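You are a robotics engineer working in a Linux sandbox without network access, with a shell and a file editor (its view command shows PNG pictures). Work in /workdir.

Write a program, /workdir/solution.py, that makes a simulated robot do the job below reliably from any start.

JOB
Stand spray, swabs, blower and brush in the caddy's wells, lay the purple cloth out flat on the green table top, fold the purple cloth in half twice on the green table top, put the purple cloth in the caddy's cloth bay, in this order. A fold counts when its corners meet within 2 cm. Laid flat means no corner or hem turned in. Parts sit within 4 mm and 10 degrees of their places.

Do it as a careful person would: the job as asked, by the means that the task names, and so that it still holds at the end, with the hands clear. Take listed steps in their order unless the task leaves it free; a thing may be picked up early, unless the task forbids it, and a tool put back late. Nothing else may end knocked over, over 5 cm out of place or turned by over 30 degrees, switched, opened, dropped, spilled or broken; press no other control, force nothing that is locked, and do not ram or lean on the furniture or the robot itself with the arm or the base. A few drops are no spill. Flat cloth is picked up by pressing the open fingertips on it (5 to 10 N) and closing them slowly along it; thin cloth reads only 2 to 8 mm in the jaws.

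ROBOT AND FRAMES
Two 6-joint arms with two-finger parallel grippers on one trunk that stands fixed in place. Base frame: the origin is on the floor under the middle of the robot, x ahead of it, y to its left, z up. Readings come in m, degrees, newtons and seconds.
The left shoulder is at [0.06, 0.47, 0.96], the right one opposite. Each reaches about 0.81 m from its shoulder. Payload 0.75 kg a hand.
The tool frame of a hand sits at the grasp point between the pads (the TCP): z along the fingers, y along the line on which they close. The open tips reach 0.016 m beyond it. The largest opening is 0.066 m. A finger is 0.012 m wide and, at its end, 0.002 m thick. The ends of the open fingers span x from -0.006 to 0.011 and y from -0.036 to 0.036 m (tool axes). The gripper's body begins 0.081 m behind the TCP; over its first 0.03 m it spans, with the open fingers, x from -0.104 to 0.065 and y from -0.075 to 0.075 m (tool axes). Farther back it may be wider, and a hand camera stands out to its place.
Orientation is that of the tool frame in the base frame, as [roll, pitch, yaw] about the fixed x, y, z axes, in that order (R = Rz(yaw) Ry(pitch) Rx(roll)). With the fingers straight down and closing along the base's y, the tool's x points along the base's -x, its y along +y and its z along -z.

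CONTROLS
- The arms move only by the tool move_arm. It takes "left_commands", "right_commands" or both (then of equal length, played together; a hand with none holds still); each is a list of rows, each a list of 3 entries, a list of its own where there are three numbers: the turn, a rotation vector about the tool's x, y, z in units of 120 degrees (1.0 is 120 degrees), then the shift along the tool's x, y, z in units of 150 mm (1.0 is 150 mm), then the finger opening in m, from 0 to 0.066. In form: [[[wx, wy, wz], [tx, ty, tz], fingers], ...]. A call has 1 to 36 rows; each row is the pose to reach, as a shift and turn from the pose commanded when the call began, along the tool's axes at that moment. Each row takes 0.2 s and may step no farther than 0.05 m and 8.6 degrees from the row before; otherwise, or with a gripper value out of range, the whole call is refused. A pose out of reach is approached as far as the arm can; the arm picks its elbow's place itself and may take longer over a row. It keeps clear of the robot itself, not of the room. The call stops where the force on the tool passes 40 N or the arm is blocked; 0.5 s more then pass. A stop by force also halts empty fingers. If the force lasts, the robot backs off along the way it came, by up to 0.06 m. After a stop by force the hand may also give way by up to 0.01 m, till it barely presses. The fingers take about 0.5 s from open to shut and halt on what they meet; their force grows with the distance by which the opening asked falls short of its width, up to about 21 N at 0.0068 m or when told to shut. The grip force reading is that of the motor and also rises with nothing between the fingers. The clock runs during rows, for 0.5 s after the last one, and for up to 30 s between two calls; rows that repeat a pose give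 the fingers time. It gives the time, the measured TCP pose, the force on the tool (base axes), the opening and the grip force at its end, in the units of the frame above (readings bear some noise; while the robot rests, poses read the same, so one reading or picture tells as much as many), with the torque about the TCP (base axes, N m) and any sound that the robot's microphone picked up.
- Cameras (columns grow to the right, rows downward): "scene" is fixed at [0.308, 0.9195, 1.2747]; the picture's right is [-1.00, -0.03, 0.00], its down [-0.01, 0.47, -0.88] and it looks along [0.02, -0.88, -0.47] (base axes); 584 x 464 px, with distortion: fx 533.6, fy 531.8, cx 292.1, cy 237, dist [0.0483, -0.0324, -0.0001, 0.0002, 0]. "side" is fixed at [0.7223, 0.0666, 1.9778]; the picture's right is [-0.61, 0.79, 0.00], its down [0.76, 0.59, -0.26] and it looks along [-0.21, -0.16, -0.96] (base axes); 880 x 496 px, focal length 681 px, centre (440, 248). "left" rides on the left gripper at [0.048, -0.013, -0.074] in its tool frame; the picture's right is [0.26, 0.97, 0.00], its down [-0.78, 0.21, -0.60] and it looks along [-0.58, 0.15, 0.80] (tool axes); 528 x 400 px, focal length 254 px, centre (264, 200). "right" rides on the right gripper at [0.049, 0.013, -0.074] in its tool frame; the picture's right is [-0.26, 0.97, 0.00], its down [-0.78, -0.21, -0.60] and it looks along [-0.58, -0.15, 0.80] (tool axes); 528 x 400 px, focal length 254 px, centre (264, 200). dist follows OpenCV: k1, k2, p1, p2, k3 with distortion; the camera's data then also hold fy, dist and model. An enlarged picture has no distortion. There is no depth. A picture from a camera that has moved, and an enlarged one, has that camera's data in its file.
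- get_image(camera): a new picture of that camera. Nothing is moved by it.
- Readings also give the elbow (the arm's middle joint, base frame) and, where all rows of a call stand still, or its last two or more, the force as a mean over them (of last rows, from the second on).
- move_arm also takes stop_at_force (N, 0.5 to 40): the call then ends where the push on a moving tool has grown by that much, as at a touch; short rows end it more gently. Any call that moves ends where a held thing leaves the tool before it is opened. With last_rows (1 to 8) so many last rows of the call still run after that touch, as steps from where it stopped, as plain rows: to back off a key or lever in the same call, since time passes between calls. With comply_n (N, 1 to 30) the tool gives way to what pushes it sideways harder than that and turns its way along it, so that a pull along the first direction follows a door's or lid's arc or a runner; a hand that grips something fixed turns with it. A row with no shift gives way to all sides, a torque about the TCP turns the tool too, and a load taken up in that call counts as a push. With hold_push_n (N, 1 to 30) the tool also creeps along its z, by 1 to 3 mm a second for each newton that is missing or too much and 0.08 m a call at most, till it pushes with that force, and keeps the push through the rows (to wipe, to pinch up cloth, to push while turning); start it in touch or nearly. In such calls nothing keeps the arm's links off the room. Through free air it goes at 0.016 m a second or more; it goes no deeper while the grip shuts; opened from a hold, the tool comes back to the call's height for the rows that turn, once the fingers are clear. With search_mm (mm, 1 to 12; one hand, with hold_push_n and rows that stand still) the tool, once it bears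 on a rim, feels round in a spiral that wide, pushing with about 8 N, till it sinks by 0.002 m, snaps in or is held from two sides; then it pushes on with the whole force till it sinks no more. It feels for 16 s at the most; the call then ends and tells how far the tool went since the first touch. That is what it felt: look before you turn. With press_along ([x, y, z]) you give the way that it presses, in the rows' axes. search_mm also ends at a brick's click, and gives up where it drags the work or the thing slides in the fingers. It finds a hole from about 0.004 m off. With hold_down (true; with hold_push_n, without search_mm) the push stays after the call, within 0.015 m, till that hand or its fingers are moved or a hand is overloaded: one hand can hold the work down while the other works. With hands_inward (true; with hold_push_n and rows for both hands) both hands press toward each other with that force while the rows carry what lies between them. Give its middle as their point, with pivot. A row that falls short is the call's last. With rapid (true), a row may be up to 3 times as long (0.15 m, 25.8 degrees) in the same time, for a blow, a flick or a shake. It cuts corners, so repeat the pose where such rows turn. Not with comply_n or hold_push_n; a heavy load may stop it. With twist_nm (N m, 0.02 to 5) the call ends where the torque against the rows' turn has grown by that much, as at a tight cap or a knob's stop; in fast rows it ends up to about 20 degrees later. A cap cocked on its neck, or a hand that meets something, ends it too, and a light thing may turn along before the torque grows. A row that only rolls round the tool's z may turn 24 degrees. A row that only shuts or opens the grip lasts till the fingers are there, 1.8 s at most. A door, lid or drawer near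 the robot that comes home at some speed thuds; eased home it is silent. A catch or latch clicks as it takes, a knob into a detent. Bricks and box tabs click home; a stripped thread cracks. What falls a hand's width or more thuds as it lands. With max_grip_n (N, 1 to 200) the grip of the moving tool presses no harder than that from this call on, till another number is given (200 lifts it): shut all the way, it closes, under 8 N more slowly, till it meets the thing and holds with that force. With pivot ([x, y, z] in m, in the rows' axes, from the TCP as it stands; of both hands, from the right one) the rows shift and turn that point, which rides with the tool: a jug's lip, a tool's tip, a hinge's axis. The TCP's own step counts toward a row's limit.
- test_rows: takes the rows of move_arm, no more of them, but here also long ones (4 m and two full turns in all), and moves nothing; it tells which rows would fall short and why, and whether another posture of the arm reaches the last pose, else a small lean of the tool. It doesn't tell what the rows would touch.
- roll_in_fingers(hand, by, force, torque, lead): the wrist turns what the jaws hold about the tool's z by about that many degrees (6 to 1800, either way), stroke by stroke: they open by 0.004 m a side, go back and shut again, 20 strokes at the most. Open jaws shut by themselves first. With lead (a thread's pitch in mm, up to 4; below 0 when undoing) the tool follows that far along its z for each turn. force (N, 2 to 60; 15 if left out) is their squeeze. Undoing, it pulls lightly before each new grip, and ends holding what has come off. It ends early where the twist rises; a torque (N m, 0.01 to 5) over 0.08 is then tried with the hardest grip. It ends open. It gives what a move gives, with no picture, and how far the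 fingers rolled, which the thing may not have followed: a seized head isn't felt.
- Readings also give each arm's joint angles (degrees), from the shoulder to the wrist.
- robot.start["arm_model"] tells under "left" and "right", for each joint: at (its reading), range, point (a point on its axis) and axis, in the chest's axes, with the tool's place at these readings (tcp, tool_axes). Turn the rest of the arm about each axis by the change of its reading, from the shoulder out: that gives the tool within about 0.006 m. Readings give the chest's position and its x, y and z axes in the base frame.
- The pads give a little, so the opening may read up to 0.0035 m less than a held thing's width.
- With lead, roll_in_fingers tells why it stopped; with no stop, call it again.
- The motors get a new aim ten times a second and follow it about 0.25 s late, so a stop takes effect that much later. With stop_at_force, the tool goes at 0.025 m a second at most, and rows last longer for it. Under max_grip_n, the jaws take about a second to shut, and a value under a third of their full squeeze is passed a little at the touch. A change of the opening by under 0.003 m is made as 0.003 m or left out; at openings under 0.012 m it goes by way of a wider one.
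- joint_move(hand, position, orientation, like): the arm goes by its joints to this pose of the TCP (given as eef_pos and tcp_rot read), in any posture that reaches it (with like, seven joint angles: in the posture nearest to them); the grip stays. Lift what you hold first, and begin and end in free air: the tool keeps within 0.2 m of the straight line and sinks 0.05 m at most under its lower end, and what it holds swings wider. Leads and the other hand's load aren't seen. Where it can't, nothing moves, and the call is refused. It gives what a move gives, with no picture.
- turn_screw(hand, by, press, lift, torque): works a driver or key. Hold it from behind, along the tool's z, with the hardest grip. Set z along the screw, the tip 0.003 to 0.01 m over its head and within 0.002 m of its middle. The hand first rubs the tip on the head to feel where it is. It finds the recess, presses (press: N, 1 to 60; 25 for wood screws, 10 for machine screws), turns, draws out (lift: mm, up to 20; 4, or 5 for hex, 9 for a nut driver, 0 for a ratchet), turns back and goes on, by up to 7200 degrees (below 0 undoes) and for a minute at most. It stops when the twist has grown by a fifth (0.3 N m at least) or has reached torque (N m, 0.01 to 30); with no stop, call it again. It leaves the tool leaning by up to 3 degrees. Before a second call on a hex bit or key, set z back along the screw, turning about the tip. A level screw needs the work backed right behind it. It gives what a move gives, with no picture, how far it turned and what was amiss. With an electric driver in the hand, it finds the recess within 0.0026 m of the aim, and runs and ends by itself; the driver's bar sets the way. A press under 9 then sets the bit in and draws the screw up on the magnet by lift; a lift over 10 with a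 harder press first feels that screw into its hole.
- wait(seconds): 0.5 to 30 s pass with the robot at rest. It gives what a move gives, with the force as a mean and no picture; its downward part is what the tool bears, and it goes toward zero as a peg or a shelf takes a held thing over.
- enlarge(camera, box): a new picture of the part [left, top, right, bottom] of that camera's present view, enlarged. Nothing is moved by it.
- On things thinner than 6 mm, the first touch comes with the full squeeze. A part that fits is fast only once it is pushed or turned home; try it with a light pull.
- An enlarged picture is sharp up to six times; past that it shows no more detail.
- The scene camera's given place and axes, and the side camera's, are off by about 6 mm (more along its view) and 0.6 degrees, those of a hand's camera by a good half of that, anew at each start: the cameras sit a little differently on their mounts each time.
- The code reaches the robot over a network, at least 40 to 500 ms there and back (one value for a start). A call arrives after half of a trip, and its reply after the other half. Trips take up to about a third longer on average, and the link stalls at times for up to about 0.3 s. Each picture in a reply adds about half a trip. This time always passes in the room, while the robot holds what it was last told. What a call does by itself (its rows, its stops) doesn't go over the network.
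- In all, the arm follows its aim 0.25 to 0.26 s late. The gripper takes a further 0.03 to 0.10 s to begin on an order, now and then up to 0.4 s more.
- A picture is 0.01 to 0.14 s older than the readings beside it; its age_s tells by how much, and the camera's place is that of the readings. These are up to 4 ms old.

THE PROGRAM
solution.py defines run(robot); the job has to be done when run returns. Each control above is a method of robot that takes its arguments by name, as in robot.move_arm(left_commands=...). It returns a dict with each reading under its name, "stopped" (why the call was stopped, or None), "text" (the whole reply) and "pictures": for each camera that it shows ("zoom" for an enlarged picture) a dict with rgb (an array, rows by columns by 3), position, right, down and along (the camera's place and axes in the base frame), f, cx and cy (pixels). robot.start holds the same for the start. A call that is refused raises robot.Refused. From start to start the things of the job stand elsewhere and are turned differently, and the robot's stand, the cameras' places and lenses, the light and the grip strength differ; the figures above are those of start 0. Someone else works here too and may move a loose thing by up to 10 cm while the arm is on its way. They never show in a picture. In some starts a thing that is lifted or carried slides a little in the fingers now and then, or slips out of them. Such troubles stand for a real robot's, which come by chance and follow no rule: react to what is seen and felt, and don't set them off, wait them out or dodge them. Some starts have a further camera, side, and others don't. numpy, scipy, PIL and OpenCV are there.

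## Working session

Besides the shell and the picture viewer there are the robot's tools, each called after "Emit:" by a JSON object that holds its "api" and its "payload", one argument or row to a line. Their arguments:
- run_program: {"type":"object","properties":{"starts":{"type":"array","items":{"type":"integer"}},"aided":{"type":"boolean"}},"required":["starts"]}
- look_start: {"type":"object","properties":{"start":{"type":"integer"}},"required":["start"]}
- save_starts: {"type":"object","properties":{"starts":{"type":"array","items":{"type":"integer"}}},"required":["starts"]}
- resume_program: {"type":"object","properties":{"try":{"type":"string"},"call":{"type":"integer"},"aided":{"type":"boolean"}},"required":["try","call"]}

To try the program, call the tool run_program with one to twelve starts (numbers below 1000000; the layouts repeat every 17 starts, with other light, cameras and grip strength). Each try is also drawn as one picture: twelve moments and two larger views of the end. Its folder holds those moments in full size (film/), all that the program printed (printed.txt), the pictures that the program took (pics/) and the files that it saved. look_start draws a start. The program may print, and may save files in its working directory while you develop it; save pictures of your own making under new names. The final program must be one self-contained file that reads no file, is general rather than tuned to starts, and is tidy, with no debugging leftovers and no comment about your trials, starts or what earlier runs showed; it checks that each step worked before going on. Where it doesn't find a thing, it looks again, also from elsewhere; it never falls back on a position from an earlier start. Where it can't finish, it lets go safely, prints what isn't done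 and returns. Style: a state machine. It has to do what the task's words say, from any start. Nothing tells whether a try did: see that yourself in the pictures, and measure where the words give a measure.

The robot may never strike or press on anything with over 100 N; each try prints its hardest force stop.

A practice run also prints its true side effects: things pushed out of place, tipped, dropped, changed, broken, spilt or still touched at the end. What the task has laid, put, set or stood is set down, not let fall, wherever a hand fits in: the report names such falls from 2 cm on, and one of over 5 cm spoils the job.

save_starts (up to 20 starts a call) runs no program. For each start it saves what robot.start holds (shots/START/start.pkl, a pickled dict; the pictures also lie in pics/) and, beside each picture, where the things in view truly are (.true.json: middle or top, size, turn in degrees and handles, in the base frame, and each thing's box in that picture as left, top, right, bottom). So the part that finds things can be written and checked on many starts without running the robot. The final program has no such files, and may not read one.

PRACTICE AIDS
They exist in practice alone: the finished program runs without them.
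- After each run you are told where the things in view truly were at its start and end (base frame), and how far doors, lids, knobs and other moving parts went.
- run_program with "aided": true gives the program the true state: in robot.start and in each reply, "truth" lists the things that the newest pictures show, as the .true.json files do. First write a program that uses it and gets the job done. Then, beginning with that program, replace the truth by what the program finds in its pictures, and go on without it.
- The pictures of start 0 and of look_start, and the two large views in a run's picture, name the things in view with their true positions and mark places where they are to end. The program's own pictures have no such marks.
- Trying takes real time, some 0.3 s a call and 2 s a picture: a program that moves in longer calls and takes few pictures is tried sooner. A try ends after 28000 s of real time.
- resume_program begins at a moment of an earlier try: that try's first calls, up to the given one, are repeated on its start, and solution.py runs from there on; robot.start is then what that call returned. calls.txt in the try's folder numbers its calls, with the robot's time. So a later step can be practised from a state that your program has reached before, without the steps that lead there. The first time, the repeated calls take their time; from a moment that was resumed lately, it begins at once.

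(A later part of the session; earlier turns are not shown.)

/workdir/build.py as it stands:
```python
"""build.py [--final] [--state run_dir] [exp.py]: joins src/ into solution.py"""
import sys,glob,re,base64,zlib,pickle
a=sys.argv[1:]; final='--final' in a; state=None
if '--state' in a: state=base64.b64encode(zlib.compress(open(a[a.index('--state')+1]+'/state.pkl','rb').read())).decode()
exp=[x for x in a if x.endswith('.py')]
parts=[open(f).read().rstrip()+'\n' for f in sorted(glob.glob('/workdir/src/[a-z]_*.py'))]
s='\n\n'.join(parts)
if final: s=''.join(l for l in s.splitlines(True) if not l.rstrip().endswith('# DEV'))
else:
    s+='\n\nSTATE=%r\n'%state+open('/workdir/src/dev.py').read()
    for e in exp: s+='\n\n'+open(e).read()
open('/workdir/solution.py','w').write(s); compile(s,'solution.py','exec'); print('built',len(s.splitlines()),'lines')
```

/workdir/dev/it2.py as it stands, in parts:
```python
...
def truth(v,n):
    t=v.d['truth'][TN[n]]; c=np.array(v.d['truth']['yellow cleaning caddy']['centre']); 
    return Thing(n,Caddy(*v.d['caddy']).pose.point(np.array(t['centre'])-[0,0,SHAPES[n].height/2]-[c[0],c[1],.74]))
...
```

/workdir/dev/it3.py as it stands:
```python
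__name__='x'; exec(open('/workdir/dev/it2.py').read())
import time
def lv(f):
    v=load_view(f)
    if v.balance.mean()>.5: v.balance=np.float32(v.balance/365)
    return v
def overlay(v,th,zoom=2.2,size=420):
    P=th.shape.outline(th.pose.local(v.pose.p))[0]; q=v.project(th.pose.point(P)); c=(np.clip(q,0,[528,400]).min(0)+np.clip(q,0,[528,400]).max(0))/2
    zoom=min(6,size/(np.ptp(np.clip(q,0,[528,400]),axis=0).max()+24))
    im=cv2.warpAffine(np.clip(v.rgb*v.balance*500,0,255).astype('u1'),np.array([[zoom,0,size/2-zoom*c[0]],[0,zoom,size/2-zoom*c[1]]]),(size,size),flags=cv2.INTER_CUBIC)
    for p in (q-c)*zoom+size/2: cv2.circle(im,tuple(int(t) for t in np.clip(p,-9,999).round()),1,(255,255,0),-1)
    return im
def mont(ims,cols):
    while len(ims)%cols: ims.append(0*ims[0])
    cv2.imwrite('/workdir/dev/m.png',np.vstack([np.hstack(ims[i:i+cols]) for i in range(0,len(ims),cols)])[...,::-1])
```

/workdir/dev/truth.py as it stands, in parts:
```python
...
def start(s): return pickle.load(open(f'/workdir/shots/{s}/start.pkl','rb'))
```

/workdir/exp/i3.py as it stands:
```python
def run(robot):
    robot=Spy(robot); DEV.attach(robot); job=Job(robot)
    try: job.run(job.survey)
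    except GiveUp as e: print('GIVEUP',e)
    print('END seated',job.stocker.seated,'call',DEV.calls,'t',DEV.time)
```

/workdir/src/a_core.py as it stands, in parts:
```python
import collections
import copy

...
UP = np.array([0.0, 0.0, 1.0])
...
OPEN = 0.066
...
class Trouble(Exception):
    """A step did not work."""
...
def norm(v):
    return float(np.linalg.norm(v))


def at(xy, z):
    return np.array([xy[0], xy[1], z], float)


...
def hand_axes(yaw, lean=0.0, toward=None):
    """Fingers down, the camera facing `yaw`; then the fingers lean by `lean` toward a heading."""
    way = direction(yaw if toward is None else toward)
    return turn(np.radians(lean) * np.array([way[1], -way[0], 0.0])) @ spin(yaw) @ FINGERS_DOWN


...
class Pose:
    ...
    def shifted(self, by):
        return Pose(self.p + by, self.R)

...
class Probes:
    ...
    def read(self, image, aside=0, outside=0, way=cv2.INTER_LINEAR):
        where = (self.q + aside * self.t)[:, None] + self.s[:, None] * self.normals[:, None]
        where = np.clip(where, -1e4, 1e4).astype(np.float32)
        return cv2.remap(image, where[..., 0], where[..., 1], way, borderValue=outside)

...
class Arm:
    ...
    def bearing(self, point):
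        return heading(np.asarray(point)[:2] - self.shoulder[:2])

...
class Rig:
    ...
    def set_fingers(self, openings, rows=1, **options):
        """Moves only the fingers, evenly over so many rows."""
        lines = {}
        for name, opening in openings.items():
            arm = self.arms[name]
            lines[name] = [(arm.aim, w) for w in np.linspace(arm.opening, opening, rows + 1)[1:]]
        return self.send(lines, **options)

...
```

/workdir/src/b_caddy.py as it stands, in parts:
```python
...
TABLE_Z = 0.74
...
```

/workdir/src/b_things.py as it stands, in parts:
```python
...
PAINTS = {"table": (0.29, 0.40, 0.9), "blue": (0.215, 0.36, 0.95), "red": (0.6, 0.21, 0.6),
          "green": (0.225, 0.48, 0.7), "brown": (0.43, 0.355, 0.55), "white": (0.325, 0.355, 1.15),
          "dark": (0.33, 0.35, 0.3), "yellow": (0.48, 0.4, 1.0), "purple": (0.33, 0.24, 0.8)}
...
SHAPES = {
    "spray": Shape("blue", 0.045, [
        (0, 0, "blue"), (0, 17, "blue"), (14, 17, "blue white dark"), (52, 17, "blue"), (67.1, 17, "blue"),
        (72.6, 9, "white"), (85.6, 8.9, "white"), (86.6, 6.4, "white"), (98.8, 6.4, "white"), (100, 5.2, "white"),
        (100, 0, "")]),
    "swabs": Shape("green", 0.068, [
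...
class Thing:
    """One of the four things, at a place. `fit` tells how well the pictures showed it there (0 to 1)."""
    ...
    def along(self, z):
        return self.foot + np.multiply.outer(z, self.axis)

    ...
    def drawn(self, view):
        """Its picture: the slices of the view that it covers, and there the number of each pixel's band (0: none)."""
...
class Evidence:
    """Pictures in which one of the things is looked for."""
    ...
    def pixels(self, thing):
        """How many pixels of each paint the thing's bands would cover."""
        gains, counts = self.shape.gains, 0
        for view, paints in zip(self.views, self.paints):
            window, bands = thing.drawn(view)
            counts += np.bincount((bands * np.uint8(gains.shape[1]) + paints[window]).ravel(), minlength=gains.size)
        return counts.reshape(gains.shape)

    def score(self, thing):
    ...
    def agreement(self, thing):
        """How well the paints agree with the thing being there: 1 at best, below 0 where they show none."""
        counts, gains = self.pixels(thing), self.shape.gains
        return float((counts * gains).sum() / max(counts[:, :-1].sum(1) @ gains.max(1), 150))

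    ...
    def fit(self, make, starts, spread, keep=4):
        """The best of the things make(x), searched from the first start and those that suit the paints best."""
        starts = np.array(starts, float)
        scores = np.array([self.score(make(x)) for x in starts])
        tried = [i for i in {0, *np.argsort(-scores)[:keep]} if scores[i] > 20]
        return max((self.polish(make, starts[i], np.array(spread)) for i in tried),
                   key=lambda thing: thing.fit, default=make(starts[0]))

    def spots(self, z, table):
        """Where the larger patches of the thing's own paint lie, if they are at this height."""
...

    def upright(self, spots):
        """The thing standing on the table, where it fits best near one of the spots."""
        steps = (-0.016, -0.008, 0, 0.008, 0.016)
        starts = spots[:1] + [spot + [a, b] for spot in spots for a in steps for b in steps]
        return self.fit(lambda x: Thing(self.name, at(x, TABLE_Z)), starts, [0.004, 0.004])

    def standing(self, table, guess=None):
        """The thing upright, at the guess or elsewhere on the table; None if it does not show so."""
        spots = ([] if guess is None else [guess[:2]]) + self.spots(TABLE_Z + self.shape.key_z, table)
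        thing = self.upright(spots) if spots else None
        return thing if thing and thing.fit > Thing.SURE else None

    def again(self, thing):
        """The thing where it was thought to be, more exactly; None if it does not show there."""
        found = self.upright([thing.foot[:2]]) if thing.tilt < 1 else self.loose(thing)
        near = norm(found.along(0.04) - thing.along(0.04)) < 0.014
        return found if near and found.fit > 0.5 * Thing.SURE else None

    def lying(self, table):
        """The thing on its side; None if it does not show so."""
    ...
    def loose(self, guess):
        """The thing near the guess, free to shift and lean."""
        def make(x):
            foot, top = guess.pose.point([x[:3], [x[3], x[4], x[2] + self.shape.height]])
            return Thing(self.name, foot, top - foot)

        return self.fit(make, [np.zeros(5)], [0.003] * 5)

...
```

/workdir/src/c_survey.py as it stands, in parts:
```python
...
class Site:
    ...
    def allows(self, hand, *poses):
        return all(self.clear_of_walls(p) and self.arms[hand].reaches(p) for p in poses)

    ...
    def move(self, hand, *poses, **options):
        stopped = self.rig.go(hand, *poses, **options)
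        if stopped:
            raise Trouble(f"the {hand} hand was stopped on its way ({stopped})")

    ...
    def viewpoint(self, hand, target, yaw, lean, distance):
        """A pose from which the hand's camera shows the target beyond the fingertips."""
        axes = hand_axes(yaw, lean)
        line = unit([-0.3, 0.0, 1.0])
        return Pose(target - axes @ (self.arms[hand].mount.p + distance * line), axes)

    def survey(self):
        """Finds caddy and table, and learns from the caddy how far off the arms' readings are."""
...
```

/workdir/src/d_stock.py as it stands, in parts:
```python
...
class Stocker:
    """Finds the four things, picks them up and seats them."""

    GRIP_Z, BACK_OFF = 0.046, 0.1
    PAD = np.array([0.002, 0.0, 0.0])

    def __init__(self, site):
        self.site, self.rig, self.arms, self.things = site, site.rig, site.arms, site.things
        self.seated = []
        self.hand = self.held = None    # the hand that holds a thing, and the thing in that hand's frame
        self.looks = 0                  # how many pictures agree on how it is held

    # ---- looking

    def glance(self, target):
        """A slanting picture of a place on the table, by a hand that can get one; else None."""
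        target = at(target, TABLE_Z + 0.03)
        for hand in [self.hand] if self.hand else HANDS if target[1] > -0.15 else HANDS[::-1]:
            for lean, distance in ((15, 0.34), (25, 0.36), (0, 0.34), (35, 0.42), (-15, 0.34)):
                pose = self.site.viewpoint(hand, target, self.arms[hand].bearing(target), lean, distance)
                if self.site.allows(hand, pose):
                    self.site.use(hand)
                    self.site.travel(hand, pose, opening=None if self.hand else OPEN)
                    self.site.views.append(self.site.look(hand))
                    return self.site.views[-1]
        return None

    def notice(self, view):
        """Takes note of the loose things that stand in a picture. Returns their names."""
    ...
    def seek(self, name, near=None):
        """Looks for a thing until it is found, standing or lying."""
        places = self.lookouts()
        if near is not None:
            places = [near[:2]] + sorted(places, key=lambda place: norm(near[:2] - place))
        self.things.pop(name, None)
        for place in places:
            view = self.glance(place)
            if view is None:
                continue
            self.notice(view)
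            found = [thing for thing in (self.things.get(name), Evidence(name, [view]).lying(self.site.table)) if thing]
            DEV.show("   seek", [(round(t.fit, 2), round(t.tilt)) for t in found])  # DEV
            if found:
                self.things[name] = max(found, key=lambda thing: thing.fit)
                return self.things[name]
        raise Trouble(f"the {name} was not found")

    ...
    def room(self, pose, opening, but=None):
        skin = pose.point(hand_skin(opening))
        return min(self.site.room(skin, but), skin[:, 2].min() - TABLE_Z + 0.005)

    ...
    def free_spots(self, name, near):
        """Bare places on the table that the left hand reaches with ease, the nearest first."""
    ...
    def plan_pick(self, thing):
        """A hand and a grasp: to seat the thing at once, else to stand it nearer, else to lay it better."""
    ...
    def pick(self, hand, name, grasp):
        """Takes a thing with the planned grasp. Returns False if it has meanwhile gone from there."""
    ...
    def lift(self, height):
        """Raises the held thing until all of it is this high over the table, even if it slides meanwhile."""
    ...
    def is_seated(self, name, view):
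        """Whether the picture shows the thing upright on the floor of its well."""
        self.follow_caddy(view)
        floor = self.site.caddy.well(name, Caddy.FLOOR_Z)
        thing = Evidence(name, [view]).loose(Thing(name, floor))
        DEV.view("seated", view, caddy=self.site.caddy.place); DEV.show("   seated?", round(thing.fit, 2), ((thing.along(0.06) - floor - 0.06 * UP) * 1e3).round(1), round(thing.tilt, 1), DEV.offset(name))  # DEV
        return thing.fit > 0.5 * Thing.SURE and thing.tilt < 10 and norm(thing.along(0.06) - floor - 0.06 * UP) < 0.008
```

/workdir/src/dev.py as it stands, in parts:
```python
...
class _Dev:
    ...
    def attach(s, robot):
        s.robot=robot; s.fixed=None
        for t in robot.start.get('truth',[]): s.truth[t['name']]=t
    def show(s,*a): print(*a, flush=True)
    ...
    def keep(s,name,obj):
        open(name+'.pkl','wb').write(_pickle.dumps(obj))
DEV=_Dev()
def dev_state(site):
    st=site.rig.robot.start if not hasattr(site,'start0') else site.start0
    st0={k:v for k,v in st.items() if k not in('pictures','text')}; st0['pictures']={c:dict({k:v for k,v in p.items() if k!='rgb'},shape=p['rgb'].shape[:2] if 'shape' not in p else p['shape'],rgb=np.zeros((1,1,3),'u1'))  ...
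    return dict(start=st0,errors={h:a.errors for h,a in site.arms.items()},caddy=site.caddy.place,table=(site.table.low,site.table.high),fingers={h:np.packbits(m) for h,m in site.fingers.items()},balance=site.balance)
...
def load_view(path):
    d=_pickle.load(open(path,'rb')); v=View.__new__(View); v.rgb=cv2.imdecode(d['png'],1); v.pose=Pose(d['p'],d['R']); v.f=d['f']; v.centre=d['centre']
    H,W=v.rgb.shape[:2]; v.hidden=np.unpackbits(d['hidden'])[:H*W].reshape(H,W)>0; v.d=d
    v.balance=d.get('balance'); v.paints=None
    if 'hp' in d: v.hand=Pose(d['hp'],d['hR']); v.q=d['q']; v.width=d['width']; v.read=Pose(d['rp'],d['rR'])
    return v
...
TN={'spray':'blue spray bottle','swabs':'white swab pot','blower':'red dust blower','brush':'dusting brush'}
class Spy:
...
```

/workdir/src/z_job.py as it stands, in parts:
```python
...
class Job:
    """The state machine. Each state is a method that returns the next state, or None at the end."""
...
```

View /workdir/dev/m.png

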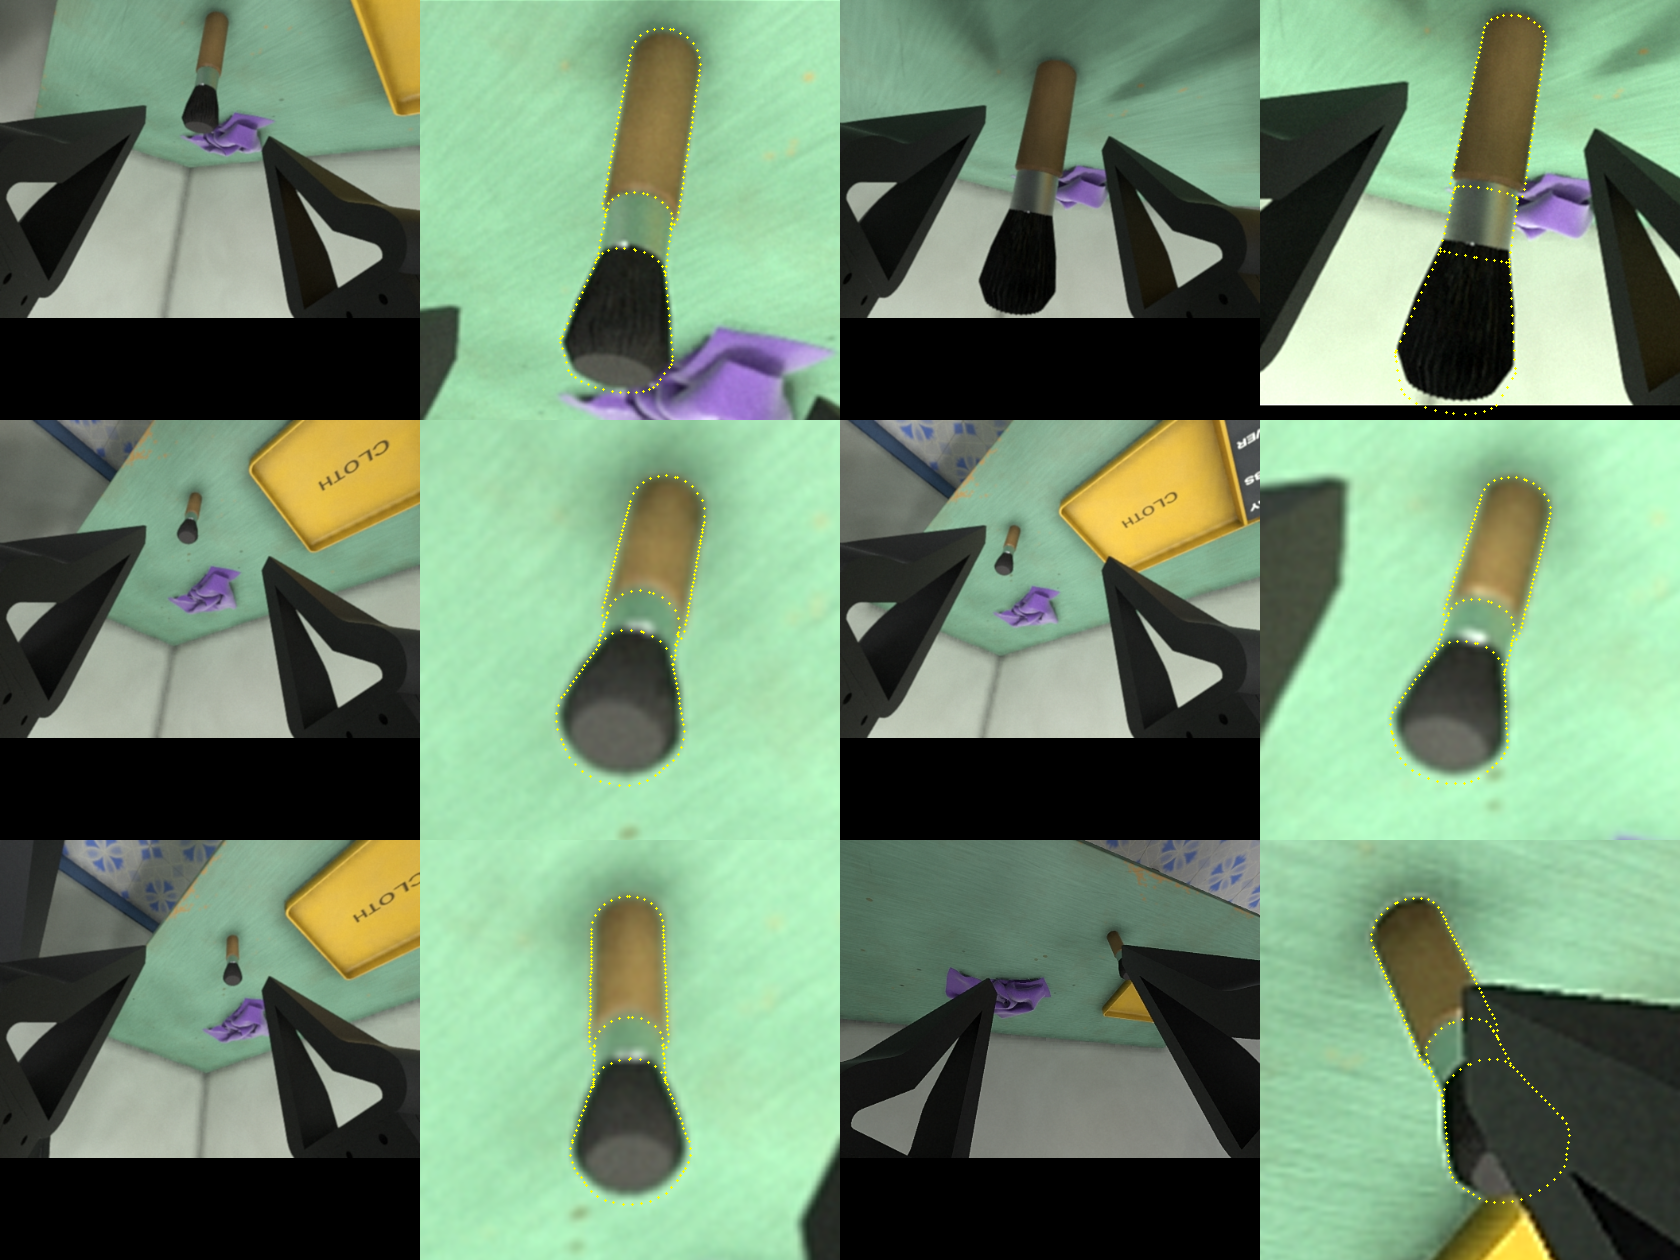

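```bash
cd /workdir; cat > dev/it7.py <<'E'
exec(open('/workdir/dev/it3.py').read())
names=list(PAINTS)+['hid']
for n in SHAPES:
  for s in (0,2,4,8):
    tot=0; cols={}
    for f in sorted(glob.glob(f'/workdir/runs/025_start{s}/v*_notice.pkl')):
        v=load_view(f)
        if TN[n] not in v.d['truth'] or 'yellow cleaning caddy' not in v.d['truth']: continue
        t=truth(v,n)
        if t.foot[2]>.742: continue
        ev=Evidence(n,[v]); th=ev.upright([t.foot[:2]])
        if th.fit<.1: continue
        w,b=th.drawn(v); F=(cv2.GaussianBlur(v.rgb.astype('f4'),(0,0),.7)*v.balance+.005)[w]; P=ev.paints[0][w]
        for p in {tuple(p) for p in th.shape.paints if len(p)==1}:
            m=ndimage.binary_erosion(np.isin(b,[i+1 for i,q in enumerate(th.shape.paints) if tuple(q)==p]),iterations=2)&~v.hidden[w]
            if m.sum()>10: k=np.random.choice(m.sum(),200); cols.setdefault(p[0],[]).append(np.c_[F[m][k],P[m][k]])
    for p,x in cols.items():
        x=np.concatenate(x); t=x[:,:3].sum(1); c=np.bincount(x[:,3].astype(int),minlength=10)/len(x)
        print(n,s,p,*['%s%s'%(k,np.percentile(a,[10,50,90]).round(2)) for k,a in zip('rgv',(x[:,0]/t,x[:,1]/t,t))],{names[i]:round(float(c[i]),2) for i in np.argsort(-c)[:3] if c[i]>.04})
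E
python3 dev/it7.py
```

```text
spray 0 blue r[0.2  0.2  0.23] g[0.36 0.36 0.37] v[0.63 0.83 1.09] {'blue': 0.96, 'white': 0.04}
spray 0 white r[0.32 0.33 0.33] g[0.35 0.35 0.35] v[0.9  1.25 1.73] {'white': 1.0}
spray 2 blue r[0.19 0.2  0.22] g[0.36 0.37 0.38] v[0.58 0.81 1.16] {'blue': 0.99}
spray 2 white r[0.32 0.33 0.33] g[0.35 0.35 0.36] v[1.12 1.21 1.59] {'white': 1.0}
spray 4 blue r[0.2  0.21 0.23] g[0.35 0.36 0.37] v[0.72 1.03 1.26] {'blue': 1.0}
spray 4 white r[0.32 0.33 0.33] g[0.35 0.35 0.35] v[1.09 1.39 1.81] {'white': 1.0}
spray 8 blue r[0.2  0.21 0.23] g[0.36 0.36 0.37] v[0.88 1.09 1.21] {'blue': 0.95, 'white': 0.05}
spray 8 white r[0.32 0.33 0.33] g[0.35 0.35 0.35] v[1.33 1.43 1.94] {'white': 1.0}
swabs 0 white r[0.31 0.32 0.32] g[0.36 0.36 0.38] v[0.57 0.79 0.97] {'white': 0.77, 'table': 0.22}
swabs 0 green r[0.23 0.24 0.25] g[0.46 0.47 0.48] v[0.59 0.87 0.94] {'green': 1.0}
swabs 2 white r[0.31 0.32 0.32] g[0.36 0.36 0.37] v[0.77 1.08 1.2 ] {'white': 0.94, 'table': 0.06}
swabs 2 green r[0.23 0.24 0.24] g[0.46 0.47 0.48] v[0.76 0.91 1.12] {'green': 1.0}
swabs 4 white r[0.32 0.32 0.33] g[0.35 0.36 0.36] v[0.93 1.13 1.23] {'white': 0.99}
swabs 4 green r[0.23 0.24 0.25] g[0.44 0.47 0.48] v[0.77 0.95 1.05] {'green': 0.93, 'table': 0.07}
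swabs 8 white r[0.31 0.32 0.32] g[0.36 0.36 0.38] v[0.66 0.95 1.09] {'white': 0.84, 'table': 0.16}
swabs 8 green r[0.22 0.23 0.24] g[0.47 0.48 0.5 ] v[0.51 0.88 1.  ] {'green': 1.0}
blower 0 dark r[0.32 0.33 0.36] g[0.34 0.35 0.35] v[0.28 0.37 0.62] {'dark': 0.79, 'white': 0.17}
blower 0 red r[0.58 0.61 0.62] g[0.2  0.21 0.23] v[0.3  0.5  0.68] {'red': 1.0}
blower 2 dark r[0.32 0.33 0.36] g[0.33 0.35 0.35] v[0.35 0.48 0.69] {'dark': 0.67, 'white': 0.27, 'brown': 0.07}
blower 2 red r[0.59 0.61 0.62] g[0.21 0.21 0.22] v[0.55 0.65 0.77] {'red': 1.0}
blower 4 dark r[0.32 0.32 0.35] g[0.33 0.35 0.36] v[0.33 0.39 0.5 ] {'dark': 0.94, 'brown': 0.06}
blower 4 red r[0.59 0.61 0.62] g[0.2  0.21 0.22] v[0.34 0.58 0.72] {'red': 1.0}
blower 8 dark r[0.31 0.32 0.36] g[0.33 0.35 0.35] v[0.34 0.42 0.61] {'dark': 0.82, 'white': 0.1, 'brown': 0.06}
blower 8 red r[0.58 0.61 0.61] g[0.21 0.21 0.22] v[0.51 0.66 0.72] {'red': 0.99}
brush 0 brown r[0.39 0.42 0.43] g[0.37 0.37 0.38] v[0.39 0.47 0.52] {'brown': 0.95, 'dark': 0.04}
brush 0 dark r[0.33 0.34 0.35] g[0.34 0.35 0.36] v[0.16 0.26 0.59] {'dark': 0.94, 'white': 0.05}
brush 2 brown r[0.4  0.42 0.43] g[0.36 0.37 0.38] v[0.45 0.55 0.64] {'brown': 0.99}
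brush 2 dark r[0.33 0.34 0.34] g[0.34 0.35 0.37] v[0.18 0.29 0.54] {'dark': 0.96}
brush 4 brown r[0.4  0.43 0.44] g[0.35 0.36 0.37] v[0.46 0.63 0.76] {'brown': 1.0}
brush 4 dark r[0.34 0.34 0.34] g[0.34 0.34 0.35] v[0.33 0.43 0.54] {'dark': 0.99}
brush 8 brown r[0.4  0.42 0.43] g[0.36 0.37 0.38] v[0.45 0.61 0.73] {'brown': 0.99}
brush 8 dark r[0.31 0.34 0.34] g[0.34 0.35 0.38] v[0.17 0.33 0.58] {'dark': 0.9, 'table': 0.05}
```

```bash
cd /workdir; python3 - <<'E'
p='src/b_things.py'; s=open(p).read()
s=s.replace('''    def upright(self, spots):
        """The thing standing on the table, where it fits best near one of the spots."""
        steps = (-0.016, -0.008, 0, 0.008, 0.016)
        starts = spots[:1] + [spot + [a, b] for spot in spots for a in steps for b in steps]
        return self.fit(lambda x: Thing(self.name, at(x, TABLE_Z)), starts, [0.004, 0.004])
''','''    def upright(self, spots, z=TABLE_Z):
        """The thing standing at about this height, where it fits best near one of the spots."""
        steps = (-0.016, -0.008, 0, 0.008, 0.016)
        starts = [at(spots[0], 0)] + [at(spot + [a, b], 0) for spot in spots for a in steps for b in steps]
        return self.fit(lambda x: Thing(self.name, at(x, z + 0.006 * np.tanh(x[2]))), starts, [0.004, 0.004, 0.2])
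''')
open(p,'w').write(s)
p='src/d_stock.py'; s=open(p).read()
s=s.replace("thing = Evidence(name, [view]).loose(Thing(name, floor))","thing = Evidence(name, [view]).upright([floor[:2]], floor[2])")
s=s.replace("return thing.fit > 0.5 * Thing.SURE and thing.tilt < 10 and norm(thing.along(0.06) - floor - 0.06 * UP) < 0.008","return thing.fit > 0.75 * Thing.SURE and norm((thing.foot - floor)[:2]) < 0.006")
open(p,'w').write(s)
E
python3 build.py exp/i3.py; cat > dev/it8.py <<'E'
exec(open('/workdir/dev/it3.py').read())
for n in SHAPES:
  for s in (0,2,4,8):
    o=[]
    for f in sorted(glob.glob(f'/workdir/runs/025_start{s}/v*.pkl')):
        if not any(k in f for k in('notice','around','seated')): continue
        v=load_view(f)
        if TN[n] not in v.d['truth'] or 'yellow cleaning caddy' not in v.d['truth']: continue
        t=truth(v,n)
        if t.foot[2]>.746 or (t.foot[2]>.742)!=('seated' in f): continue
        w,b=t.drawn(v)
        if ((b>0)&~v.hidden[w]).sum()<300: continue
        ev=Evidence(n,[v]); th=ev.upright([t.foot[:2]],t.foot[2])
        o.append('%s%.2f%s'%(f.split('_')[-1][0],th.fit,((th.foot-t.foot)*1e3).round().astype(int)))
    print(n,s,' '.join(o))
E
python3 dev/it8.py
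```

```text
built 1770 lines
spray 0 n0.39[ 3 -1 -3] n0.50[ 2 -2 -1] a0.31[ 2 -1  0] a0.31[ 2 -2  0] a0.34[ 2 -1 -1] s0.45[-1  0  1] s0.00[0 0 0] s0.00[0 0 0] s0.15[-1 -1  2] s0.00[0 0 0] s0.00[0 0 0]
spray 2 n0.65[ 1 -3  0] n0.64[ 1 -4 -4] n0.53[ 0 -1 -1] a0.37[ 1 -1 -2] a0.31[ 0 -1  0] s0.43[-2  1  1] s0.00[-2  0  1] s0.00[0 0 0] s0.00[0 0 0]
spray 4 n0.67[ 5 -1 -5] n0.69[ 5  2 -5] n0.71[0 0 0] a0.47[1 0 0] a0.54[1 0 0] s0.67[0 0 1] s0.06[-1  0  1] s0.00[0 0 0] s0.00[0 0 0]
spray 8 n0.53[ 3 -1 -2] n0.48[ 2  2 -2] n0.50[3 0 1] a0.30[ 5 -2  2] a0.35[ 5 -1  2] s0.48[-1  0  1] s0.00[0 0 0] s0.00[0 0 0] s0.00[-82  11   4]
swabs 0 n0.30[ 1  0 -2] n0.28[ 1 -2 -1] a0.24[ 3 -4 -5] a0.27[ 2 -3 -5] a0.28[ 2 -3 -5] s0.30[-1  0  1] s0.27[ 0  0 -1] s0.39[ 1 -1  0] s0.21[-1  0  1] s0.08[1 0 0]
swabs 2 n0.49[ 0 -1 -1] n0.55[ 1 -2 -4] n0.00[0 0 0] n0.56[ 0 -2 -1] a0.37[ 1 -2 -3] a0.44[ 0 -1 -3] s0.50[-1 -1  1] s0.36[-1  0  1] s0.11[0 0 0]
swabs 4 n0.48[ 2 -6 -5] n0.44[ 2 -2 -4] n0.19[ 2 -1 -4] n0.34[ 2 -2 -1] a0.30[ 2 -2 -2] a0.36[ 2 -2 -2] a0.36[ 2 -2 -2] s0.37[-1  0  1] s0.27[-2  0  1] s0.14[ 1 -1  1]
swabs 8 n0.35[ 2 -4 -4] n0.38[ 2 -2 -4] n0.00[0 0 0] n0.39[ 1  1 -3] a0.00[0 0 0] n0.44[1 1 0] a0.32[2 0 1] a0.36[ 2  0 -2] s0.35[ 1 -1  1] s0.30[ 0 -1  2] s0.00[0 0 0]
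blower 0 n0.42[ 3 -2 -4] n0.37[ 1 -2  0] a0.40[ 1 -1  1] a0.46[ 1 -1  0] a0.47[ 1 -1  1] n0.54[1 0 0] a0.43[ 1 -1  0] s0.61[0 0 2] s0.00[0 0 0]
blower 2 n0.49[ 2 -1 -3] n0.57[ 1  0 -3] n0.53[-1 -1  0] n0.55[ 0 -3 -1] a0.38[-1 -2  0] a0.40[-1 -2  0] s0.61[-1 -1  2] s0.00[0 0 0]
blower 4 n0.52[ 1 -1  0] n0.49[ 3 -3  1] n0.58[ 3 -1  2] a0.48[ 3 -1  2] a0.43[ 3 -1  2] s0.70[-1  0  2] s0.00[2 0 3]
blower 8 n0.47[ 3 -1 -5] n0.50[1 1 0] n0.41[2 0 2] a0.15[13  2 -2] a0.20[13  3  0] n0.54[5 2 1] a0.37[7 1 4] a0.35[7 0 3] a0.37[6 0 3] s0.59[2 1 3] s0.00[0 0 0]
brush 0 n0.24[ 2 -4 -1] n0.29[ 0 -2 -1] a0.42[ 3 -6 -1] a0.42[ 3 -6 -1] a0.34[ 3 -6 -1] n0.38[ 3 -3 -3] a0.23[ 3 -2  0] a0.27[ 2 -1  1] s0.29[ 3  0 -1]
brush 2 n0.40[ 2 -4 -1] n0.28[ 3 -5 -5] n0.35[ 4 -2 -3] a0.29[ 9  2 -2] a0.10[ 2 -1 -1] n0.28[ 5 -7 -3] a0.45[ 6 -9 -2] a0.38[ 5 -8 -2] n0.39[ 5 -4 -3] a0.54[ 5 -4 -1] a0.51[ 5 -4 -1] s0.31[ 1 -1  1]
brush 4 n0.41[ 2 -2 -3] n0.35[ 3  0 -4] n0.75[6 7 0] n0.32[ 2 -1 -2] a0.35[ 2  0 -1] a0.38[ 2 -1 -1] a0.34[ 2 -1 -1] s0.36[ 4  1 -1]
brush 8 n0.19[ 2 -3 -5] n0.32[ 4  3 -4] n0.24[ 5 -4 -4] a0.36[ 6 -8 -1] a0.35[ 6 -6 -1] n0.36[-2  0 -3] a0.29[-3  0 -2] n0.18[-4  1 -3] n0.12[-3  1 -3] n0.17[-1  0 -5] n0.37[ 0  5 -5] n0.45[-2 -1 -3] a0.27[-3  0 -2] a0.37[-3  0 -2] s0.24[0 1 2]
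```

```bash
cd /workdir; python3 - <<'E'
p='src/b_things.py'; s=open(p).read()
s=s.replace('''    def upright(self, spots, z=TABLE_Z):
        """The thing standing at about this height, where it fits best near one of the spots."""''','''    def upright(self, spots, z=TABLE_Z, play=0.006):
        """The thing standing at about this height, where it fits best near one of the spots."""''')
s=s.replace("z + 0.006 * np.tanh(x[2])","z + play * np.tanh(x[2])")
s=s.replace("thing = self.upright(spots) if spots else None","thing = self.upright(spots, play=0.0) if spots else None")
s=s.replace('''            window, bands = thing.drawn(view)
            counts +=''','''            window, bands = thing.drawn(view)
            if bands.size:
                bands[cv2.erode(bands, np.ones((3, 3))) == 0] = 0
            counts +=''')
s=s.replace("gains.max(1), 150))","gains.max(1), 100))")
open(p,'w').write(s)
E
python3 build.py exp/i3.py; cat > dev/it8.py <<'E'
exec(open('/workdir/dev/it3.py').read())
class T: 
    def inset(s,p): return min(p[0]-.28,.85-p[0],p[1]+.65,.43-p[1])
for n in SHAPES:
  for s in (0,2,4,8):
    o=[]
    for f in sorted(glob.glob(f'/workdir/runs/025_start{s}/v*notice.pkl')):
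        v=load_view(f)
        if TN[n] not in v.d['truth'] or 'yellow cleaning caddy' not in v.d['truth']: continue
        t=truth(v,n)
        if t.foot[2]>.742: continue
        w,b=t.drawn(v); vis=((b>0)&~v.hidden[w]).sum()
        ev=Evidence(n,[v]); sp=ev.spots(.74+t.shape.key_z,T()); far=[p for p in sp if norm(p-t.foot[:2])>.05]
        th=ev.standing(T()); ly=ev.lying(T())
        o.append('%s%s%s'%('%.2f/%d'%(th.fit,norm(th.foot-t.foot)*1e3) if th else '-'+('!' if vis>300 else ''),' f%.2f'%ev.upright(far,play=0).fit if far else '',' L%.2f/%d'%(ly.fit,ly.tilt) if ly else ''))
    print(n,s,' | '.join(o))
E
time python3 dev/it8.py
```

```text
built 1772 lines
spray 0 0.49/1 f0.02 | 0.50/1 f0.00
spray 2 - f0.00 | -! f0.04 | 0.66/1 f0.00 L0.24/128 | 0.57/0
spray 4 0.67/1 f0.00 L0.29/82 | 0.59/1 f0.04 L0.22/128 | - | -!
spray 8 0.55/2 f0.05 | 0.54/2 f0.09 | - f0.04 | - f0.00 | 0.54/3 f0.03
swabs 0 0.33/1 | - | 0.28/1
swabs 2 0.51/0 L0.39/90 | 0.54/0 L0.28/108 | -! | - | 0.58/1
swabs 4 0.47/2 L0.70/86 | 0.48/0 L0.28/105 | -! | - | 0.36/2
swabs 8 0.39/0 L0.22/71 | 0.42/0 L0.30/63 | -! | 0.43/3 f0.00 L0.48/94 | - | 0.46/1
blower 0 0.51/0 | 0.46/2 | - | - | - | 0.58/0
blower 2 0.52/0 | 0.61/0 | - | - | 0.59/0 | 0.59/2
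blower 4 - | - | 0.65/1 | - | -! | 0.60/2
blower 8 0.54/1 | 0.60/1 | - | - | 0.39/2 | - | 0.63/5
brush 0 0.34/2 f0.03 L0.39/89 | - f0.00 | 0.39/1 f0.00 | - f0.10 | - f0.00 | - f0.01 | 0.41/2 f0.00
brush 2 0.53/3 f0.02 L0.62/89 | - f0.01 | 0.46/2 f0.00 | 0.35/1 f0.00 | 0.37/2 f0.00 L0.27/69 | - f0.10 | 0.44/4 f0.00
brush 4 0.61/0 f0.01 | 0.44/1 f0.02 | - f0.00 | - f0.04 | 0.81/5 f0.00 L0.43/89 | - f0.00 | 0.40/1 f0.00
brush 8 - f0.01 | - f0.01 | 0.28/0 f0.00 | 0.45/1 f0.00 L0.32/89 | - f0.00 | 0.37/2 f0.00 L0.23/95 | - f0.00 | 0.31/5 | 0.30/5 f0.00 | 0.23/4 f0.00 | 0.26/5 f0.00 | 0.48/3 f0.00 L0.30/87 | 0.35/4
real	0m55.440s
user	0m53.851s
sys	0m0.892s
```

```bash
cd /workdir; python3 - <<'E'
p='src/d_stock.py'; s=open(p).read()
s=s.replace('''    def glance(self, target):
        """A slanting picture of a place on the table, by a hand that can get one; else None."""''','''    def glance(self, target, asides=(0,)):
        """A slanting picture of a place on the table, by a hand that can get one; else None."""''')
s=s.replace('''            for lean, distance in ((15, 0.34), (25, 0.36), (0, 0.34), (35, 0.42), (-15, 0.34)):
                pose = self.site.viewpoint(hand, target, self.arms[hand].bearing(target), lean, distance)
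                if self.site.allows(hand, pose):''','''            for aside, (lean, distance) in itertools.product(asides, self.SLANTS):
                pose = self.site.viewpoint(hand, target, self.arms[hand].bearing(target) + aside, lean, distance)
                if pose.p[0] > 0.17 and self.site.allows(hand, pose):''')
s=s.replace("    PAD = np.array","    SLANTS = ((15, 0.34), (25, 0.36), (0, 0.34), (35, 0.42), (-15, 0.34))\n    PAD = np.array")
a=s.index('''            found = [thing for thing in (self.things.get(name), Evidence'''); b=s.index('''        raise Trouble(f"the {name} was not found")''')
s=s[:a]+'''            guesses = list(filter(None, (self.things.pop(name, None), Evidence(name, [view]).lying(self.site.table))))
            if guesses:
                # from one side alone, a standing thing can look like a lying one
                view = self.glance(guesses[0].along(0.04), (60, -60, 40, -40, 20, -20, 0)) or view
                found = list(filter(None, map(Evidence(name, [view]).again, guesses)))
                DEV.view("seek", view, caddy=self.site.caddy.place); DEV.show("   seek", [(round(t.fit, 2), round(t.tilt)) for t in guesses], [(round(t.fit, 2), round(t.tilt)) for t in found])  # DEV
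                if found:
                    self.things[name] = max(found, key=lambda thing: thing.fit + 0.15 * (thing.tilt < 1))
                    return self.things[name]
'''+s[b:]
open(p,'w').write(s)
p='src/b_things.py'; s=open(p).read()
s=s.replace('''        return thing if thing and thing.fit > Thing.SURE else None

    def loose''','''        return thing if thing and thing.fit > Thing.SURE and 68 < thing.tilt < 116 else None

    def loose''')
s=s.replace('''        return found if near and found.fit > 0.5 * Thing.SURE else None''','''        return found if near and found.fit > 0.6 * Thing.SURE and found.axis @ thing.axis > 0.94 else None''')
open(p,'w').write(s)
E
sed -i 's/^import copy$/import copy\nimport itertools/' src/a_core.py
cat > exp/i4.py <<'E'
# knocks things over on purpose to try the lying recovery
def run(robot):
    robot=Spy(robot); DEV.attach(robot); job=Job(robot); job.survey(); st=job.stocker; site=job.site
    k=int(abs(robot.start['left_eef_pos'][0])*1e4)
    for i,n in enumerate(['spray','swabs','blower','brush']):
        th=site.things[n]; hand,g=st.plan_pick(th)
        if not st.pick(hand,n,g): continue
        for spot in st.free_spots(n,th.foot)[::5]:
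            for hd in [(k*37+i*101+j*50)%360 for j in range(7)]:
                R=hand_axes(hd,55); pose=Pose(spot+UP*.075,R)
                if site.allows(hand,pose) and st.room(pose,.05)>.03: break
            else: continue
            break
        st.lift(.13); site.move(hand,pose.shifted(UP*.1),pose); site.rig.set_fingers({hand:OPEN}); st.hand=st.held=None
        site.move(hand,pose.shifted(UP*.12)); print('dropped',n,hd,DEV.truth.get(TN[n]))
        try: st.seek(n,spot)
        except Trouble as e: print(e)
    DEV.keep('state',dev_state(site)); print('GO',DEV.calls)
    try: job.run(job.next_thing)
    except GiveUp as e: print('GIVEUP',e)
    print('END seated',job.stocker.seated,'call',DEV.calls,'t',DEV.time)
E
python3 build.py exp/i4.py
```

```text
built 1794 lines
```

Emit:
{"api": "run_program", "payload": {
  "starts": [8,5],
  "aided": true
}}

```text
start 8: the program ran to its end; ended at 418 s after 242 calls; force stops 8, the hardest at 51 N; side effects: cc brush is still touched; picture: runs/026_start8/film.png
truly, at the start (base frame, m): blue spray bottle middle [0.382, 0.226, 0.79], turned 176.0 degrees; white swab pot middle [0.383, 0.048, 0.777], turned -91.0 degrees; red dust blower middle [0.388, 0.308, 0.794], turned 49.0 degrees; dusting brush middle [0.436, -0.126, 0.793], turned -31.0 degrees; purple cloth middle [0.645, -0.292, 0.754], its own corners [[0.637, -0.18, 0.741], [0.604, -0.265, 0.741], [0.595, -0.412, 0.741], [0.7, -0.298, 0.742]], 27% lying open; green table top top [0.586, -0.158, 0.74], turned 90.0 degrees; caddy's cloth bay top [0.55, 0.076, 0.744], turned -90.0 degrees; yellow cleaning caddy middle [0.55, 0.14, 0.753], turned -90.0 degrees
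truly, at the end (base frame, m): blue spray bottle middle [0.34, 0.209, 0.757], turned -81.0 degrees; white swab pot middle [0.359, 0.112, 0.763], turned 107.0 degrees; red dust blower middle [0.407, 0.293, 0.766], turned -58.0 degrees; dusting brush middle [0.188, -0.01, 0.088], turned 54.0 degrees; purple cloth middle [0.645, -0.292, 0.754], its own corners [[0.637, -0.18, 0.741], [0.604, -0.265, 0.741], [0.595, -0.412, 0.741], [0.7, -0.298, 0.742]], 27% lying open; green table top top [0.586, -0.158, 0.74], turned 90.0 degrees; caddy's cloth bay top [0.55, 0.075, 0.744], turned -90.0 degrees; yellow cleaning caddy middle [0.55, 0.14, 0.753], turned -90.0 degrees
197 t 330.7
   notice 
   seek [(np.float64(0.79), 88)] [(np.float64(0.79), 88)]
pick spray call 201 t 337.9
   grasp left yaw 9 lean 40
   notice 
   !! move_arm stopped in row 5 (left hand): the force on the tool passed its limit at 46 N (the readings are from after the  []
trouble: the left hand was stopped on its way (stopped in row 5 (left hand): the force on the tool passed its limit at 46 N (the readings are from after the stop); the commanded pose is now the measured one)
recover spray call 204 t 344.9
seek spray call 205 t 346.9
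   notice 
   seek [(np.float64(0.77), 88)] [(np.float64(0.82), 88)]
pick spray call 209 t 354.3
   grasp left yaw 9 lean 40
   notice 
   around (np.float64(0.42), array([-6.4, -3.7,  9.4]))
   !! move_arm stopped in row 3 (left hand): the force on the tool passed its limit at 50 N (the readings are from after the  []
trouble: the left hand was stopped on its way (stopped in row 3 (left hand): the force on the tool passed its limit at 50 N (the readings are from after the stop); the commanded pose is now the measured one)
recover spray call 214 t 363.4
seek spray call 215 t 365.2
   notice 
   seek [(np.float64(0.79), 88)] [(np.float64(0.77), 88)]
pick spray call 219 t 372.5
   grasp left yaw 9 lean 40
   notice 
   around (np.float64(0.45), array([-4.5, -3.2,  7.6]))
   !! move_arm stopped in row 2 (left hand): the force on the tool passed its limit at 51 N (the readings are from after the  []
trouble: the left hand was stopped on its way (stopped in row 2 (left hand): the force on the tool passed its limit at 51 N (the readings are from after the stop); the commanded pose is now the measured one)
recover spray call 224 t 381.6
seek spray call 225 t 383.4
   notice 
   seek [(np.float64(0.8), 88)] [(np.float64(0.79), 88)]
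pick spray call 229 t 391.0
   grasp left yaw 9 lean 40
   notice 
   !! move_arm stopped in row 5 (left hand): the force on the tool passed its limit at 40 N (the readings are from after the  []
trouble: the left hand was stopped on its way (stopped in row 5 (left hand): the force on the tool passed its limit at 40 N (the readings are from after the stop); the commanded pose is now the measured one)
recover spray call 232 t 398.3
seek spray call 233 t 400.1
   notice 
   seek [(np.float64(0.82), 88)] [(np.float64(0.8), 88)]
pick spray call 237 t 407.6
   grasp left yaw 9 lean 40
   notice 
   around None
seek spray call 242 t 417.6
GIVEUP too many tries to find the spray
END seated [] call 242 t 417.6

start 5: the program ran to its end; ended at 505 s after 357 calls; force stops 0; side effects: none; picture: runs/026_start5/film.png
truly, at the start (base frame, m): blue spray bottle middle [0.35, 0.376, 0.79], turned -92.0 degrees; white swab pot middle [0.451, -0.05, 0.777], turned 40.0 degrees; red dust blower middle [0.332, 0.161, 0.794], turned 61.0 degrees; dusting brush middle [0.315, 0.068, 0.793], turned 55.0 degrees; purple cloth middle [0.552, -0.198, 0.757], its own corners [[0.536, -0.084, 0.741], [0.509, -0.178, 0.74], [0.552, -0.324, 0.741], [0.595, -0.147, 0.741]], 22% lying open; green table top top [0.537, -0.108, 0.74], turned 90.0 degrees; caddy's cloth bay top [0.5, 0.126, 0.744], turned -90.0 degrees; yellow cleaning caddy middle [0.5, 0.19, 0.753], turned -90.0 degrees
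truly, at the end (base frame, m): blue spray bottle middle [0.576, 0.324, 0.794], turned -31.0 degrees; white swab pot middle [0.298, -0.026, 0.762], turned 80.0 degrees; red dust blower middle [0.353, 0.232, 0.766], turned -3.0 degrees; dusting brush middle [0.289, 0.062, 0.751], turned 85.0 degrees; purple cloth middle [0.552, -0.198, 0.757], its own corners [[0.536, -0.084, 0.741], [0.509, -0.178, 0.74], [0.552, -0.324, 0.741], [0.595, -0.147, 0.741]], 22% lying open; green table top top [0.537, -0.108, 0.74], turned 90.0 degrees; caddy's cloth bay top [0.5, 0.126, 0.744], turned -90.0 degrees; yellow cleaning caddy middle [0.5, 0.19, 0.753], turned -90.0 degrees
tice 
   notice 
   seek [(np.float64(0.3), 90)] [(np.float64(0.4), 89)]
pick swabs call 188 t 257.5
   grasp left yaw -10 lean 40
   notice 
   around None
seek swabs call 193 t 264.9
   notice 
   notice 
   seek [(np.float64(0.25), 89)] [(np.float64(0.41), 89)]
pick swabs call 199 t 273.1
   grasp left yaw -10 lean 40
   notice 
   around None
seek swabs call 204 t 280.2
   notice 
   notice 
   seek [(np.float64(0.28), 89)] [(np.float64(0.41), 89)]
pick swabs call 210 t 288.3
   grasp left yaw -10 lean 40
   notice 
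   around (np.float64(0.47), array([-0.5, -0.8, 69.3]))
   around (np.float64(0.45), array([-0.3, -0.2, 69.3]))
   around (np.float64(0.48), array([-0.1, -0.1, 69.1]))
trouble: the swabs is not in the hand
recover swabs call 219 t 297.7
seek swabs call 220 t 299.3
   notice 
   notice 
   notice 
   notice 
   seek [(np.float64(0.21), 100)] []
   notice 
   seek [(np.float64(0.2), 92)] [(np.float64(0.14), 97)]
pick swabs call 236 t 323.2
   grasp right yaw -6 lean 40
   notice 
seek swabs call 239 t 330.4
   notice 
   notice 
   seek [(np.float64(0.26), 80)] []
   notice 
   notice 
   notice 
   seek [(np.float64(0.21), 89)] []
   notice 
   notice 
   seek [(np.float64(0.28), 92)] []
   notice 
   notice 
   notice 
   notice 
   notice 
   notice 
trouble: a move was refused (row 1 steps farther than a row can; nothing moved)
recover swabs call 280 t 392.5
seek swabs call 280 t 392.5
   notice 
   seek [(np.float64(0.27), 89)] [(np.float64(0.29), 89)]
pick swabs call 284 t 399.7
   grasp left yaw -10 lean 40
   notice 
   around (np.float64(0.35), array([-2.7, -1.3, 71. ]))
   around (np.float64(0.36), array([-2.6, -1.1, 70.8]))
   around (np.float64(0.36), array([-3.1, -0.8, 71.9]))
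trouble: the swabs is not in the hand
recover swabs call 293 t 410.7
seek swabs call 294 t 412.5
   notice 
   notice 
   notice 
   notice 
   notice 
   notice 
   notice 
   seek [(np.float64(0.27), 87)] []
   notice 
   notice 
   notice 
   notice 
trouble: a move was refused (row 1 steps farther than a row can; nothing moved)
recover swabs call 324 t 458.4
seek swabs call 324 t 458.4
   notice 
   notice 
   notice 
   notice 
   notice 
   notice 
   notice 
   seek [(np.float64(0.29), 96)] []
   notice 
   notice 
   notice 
   notice 
trouble: a move was refused (row 1 steps farther than a row can; nothing moved)
recover swabs call 354 t 503.4
seek swabs call 354 t 503.4
GIVEUP too many tries to find the swabs
END seated ['spray'] call 354 t 503.4
```

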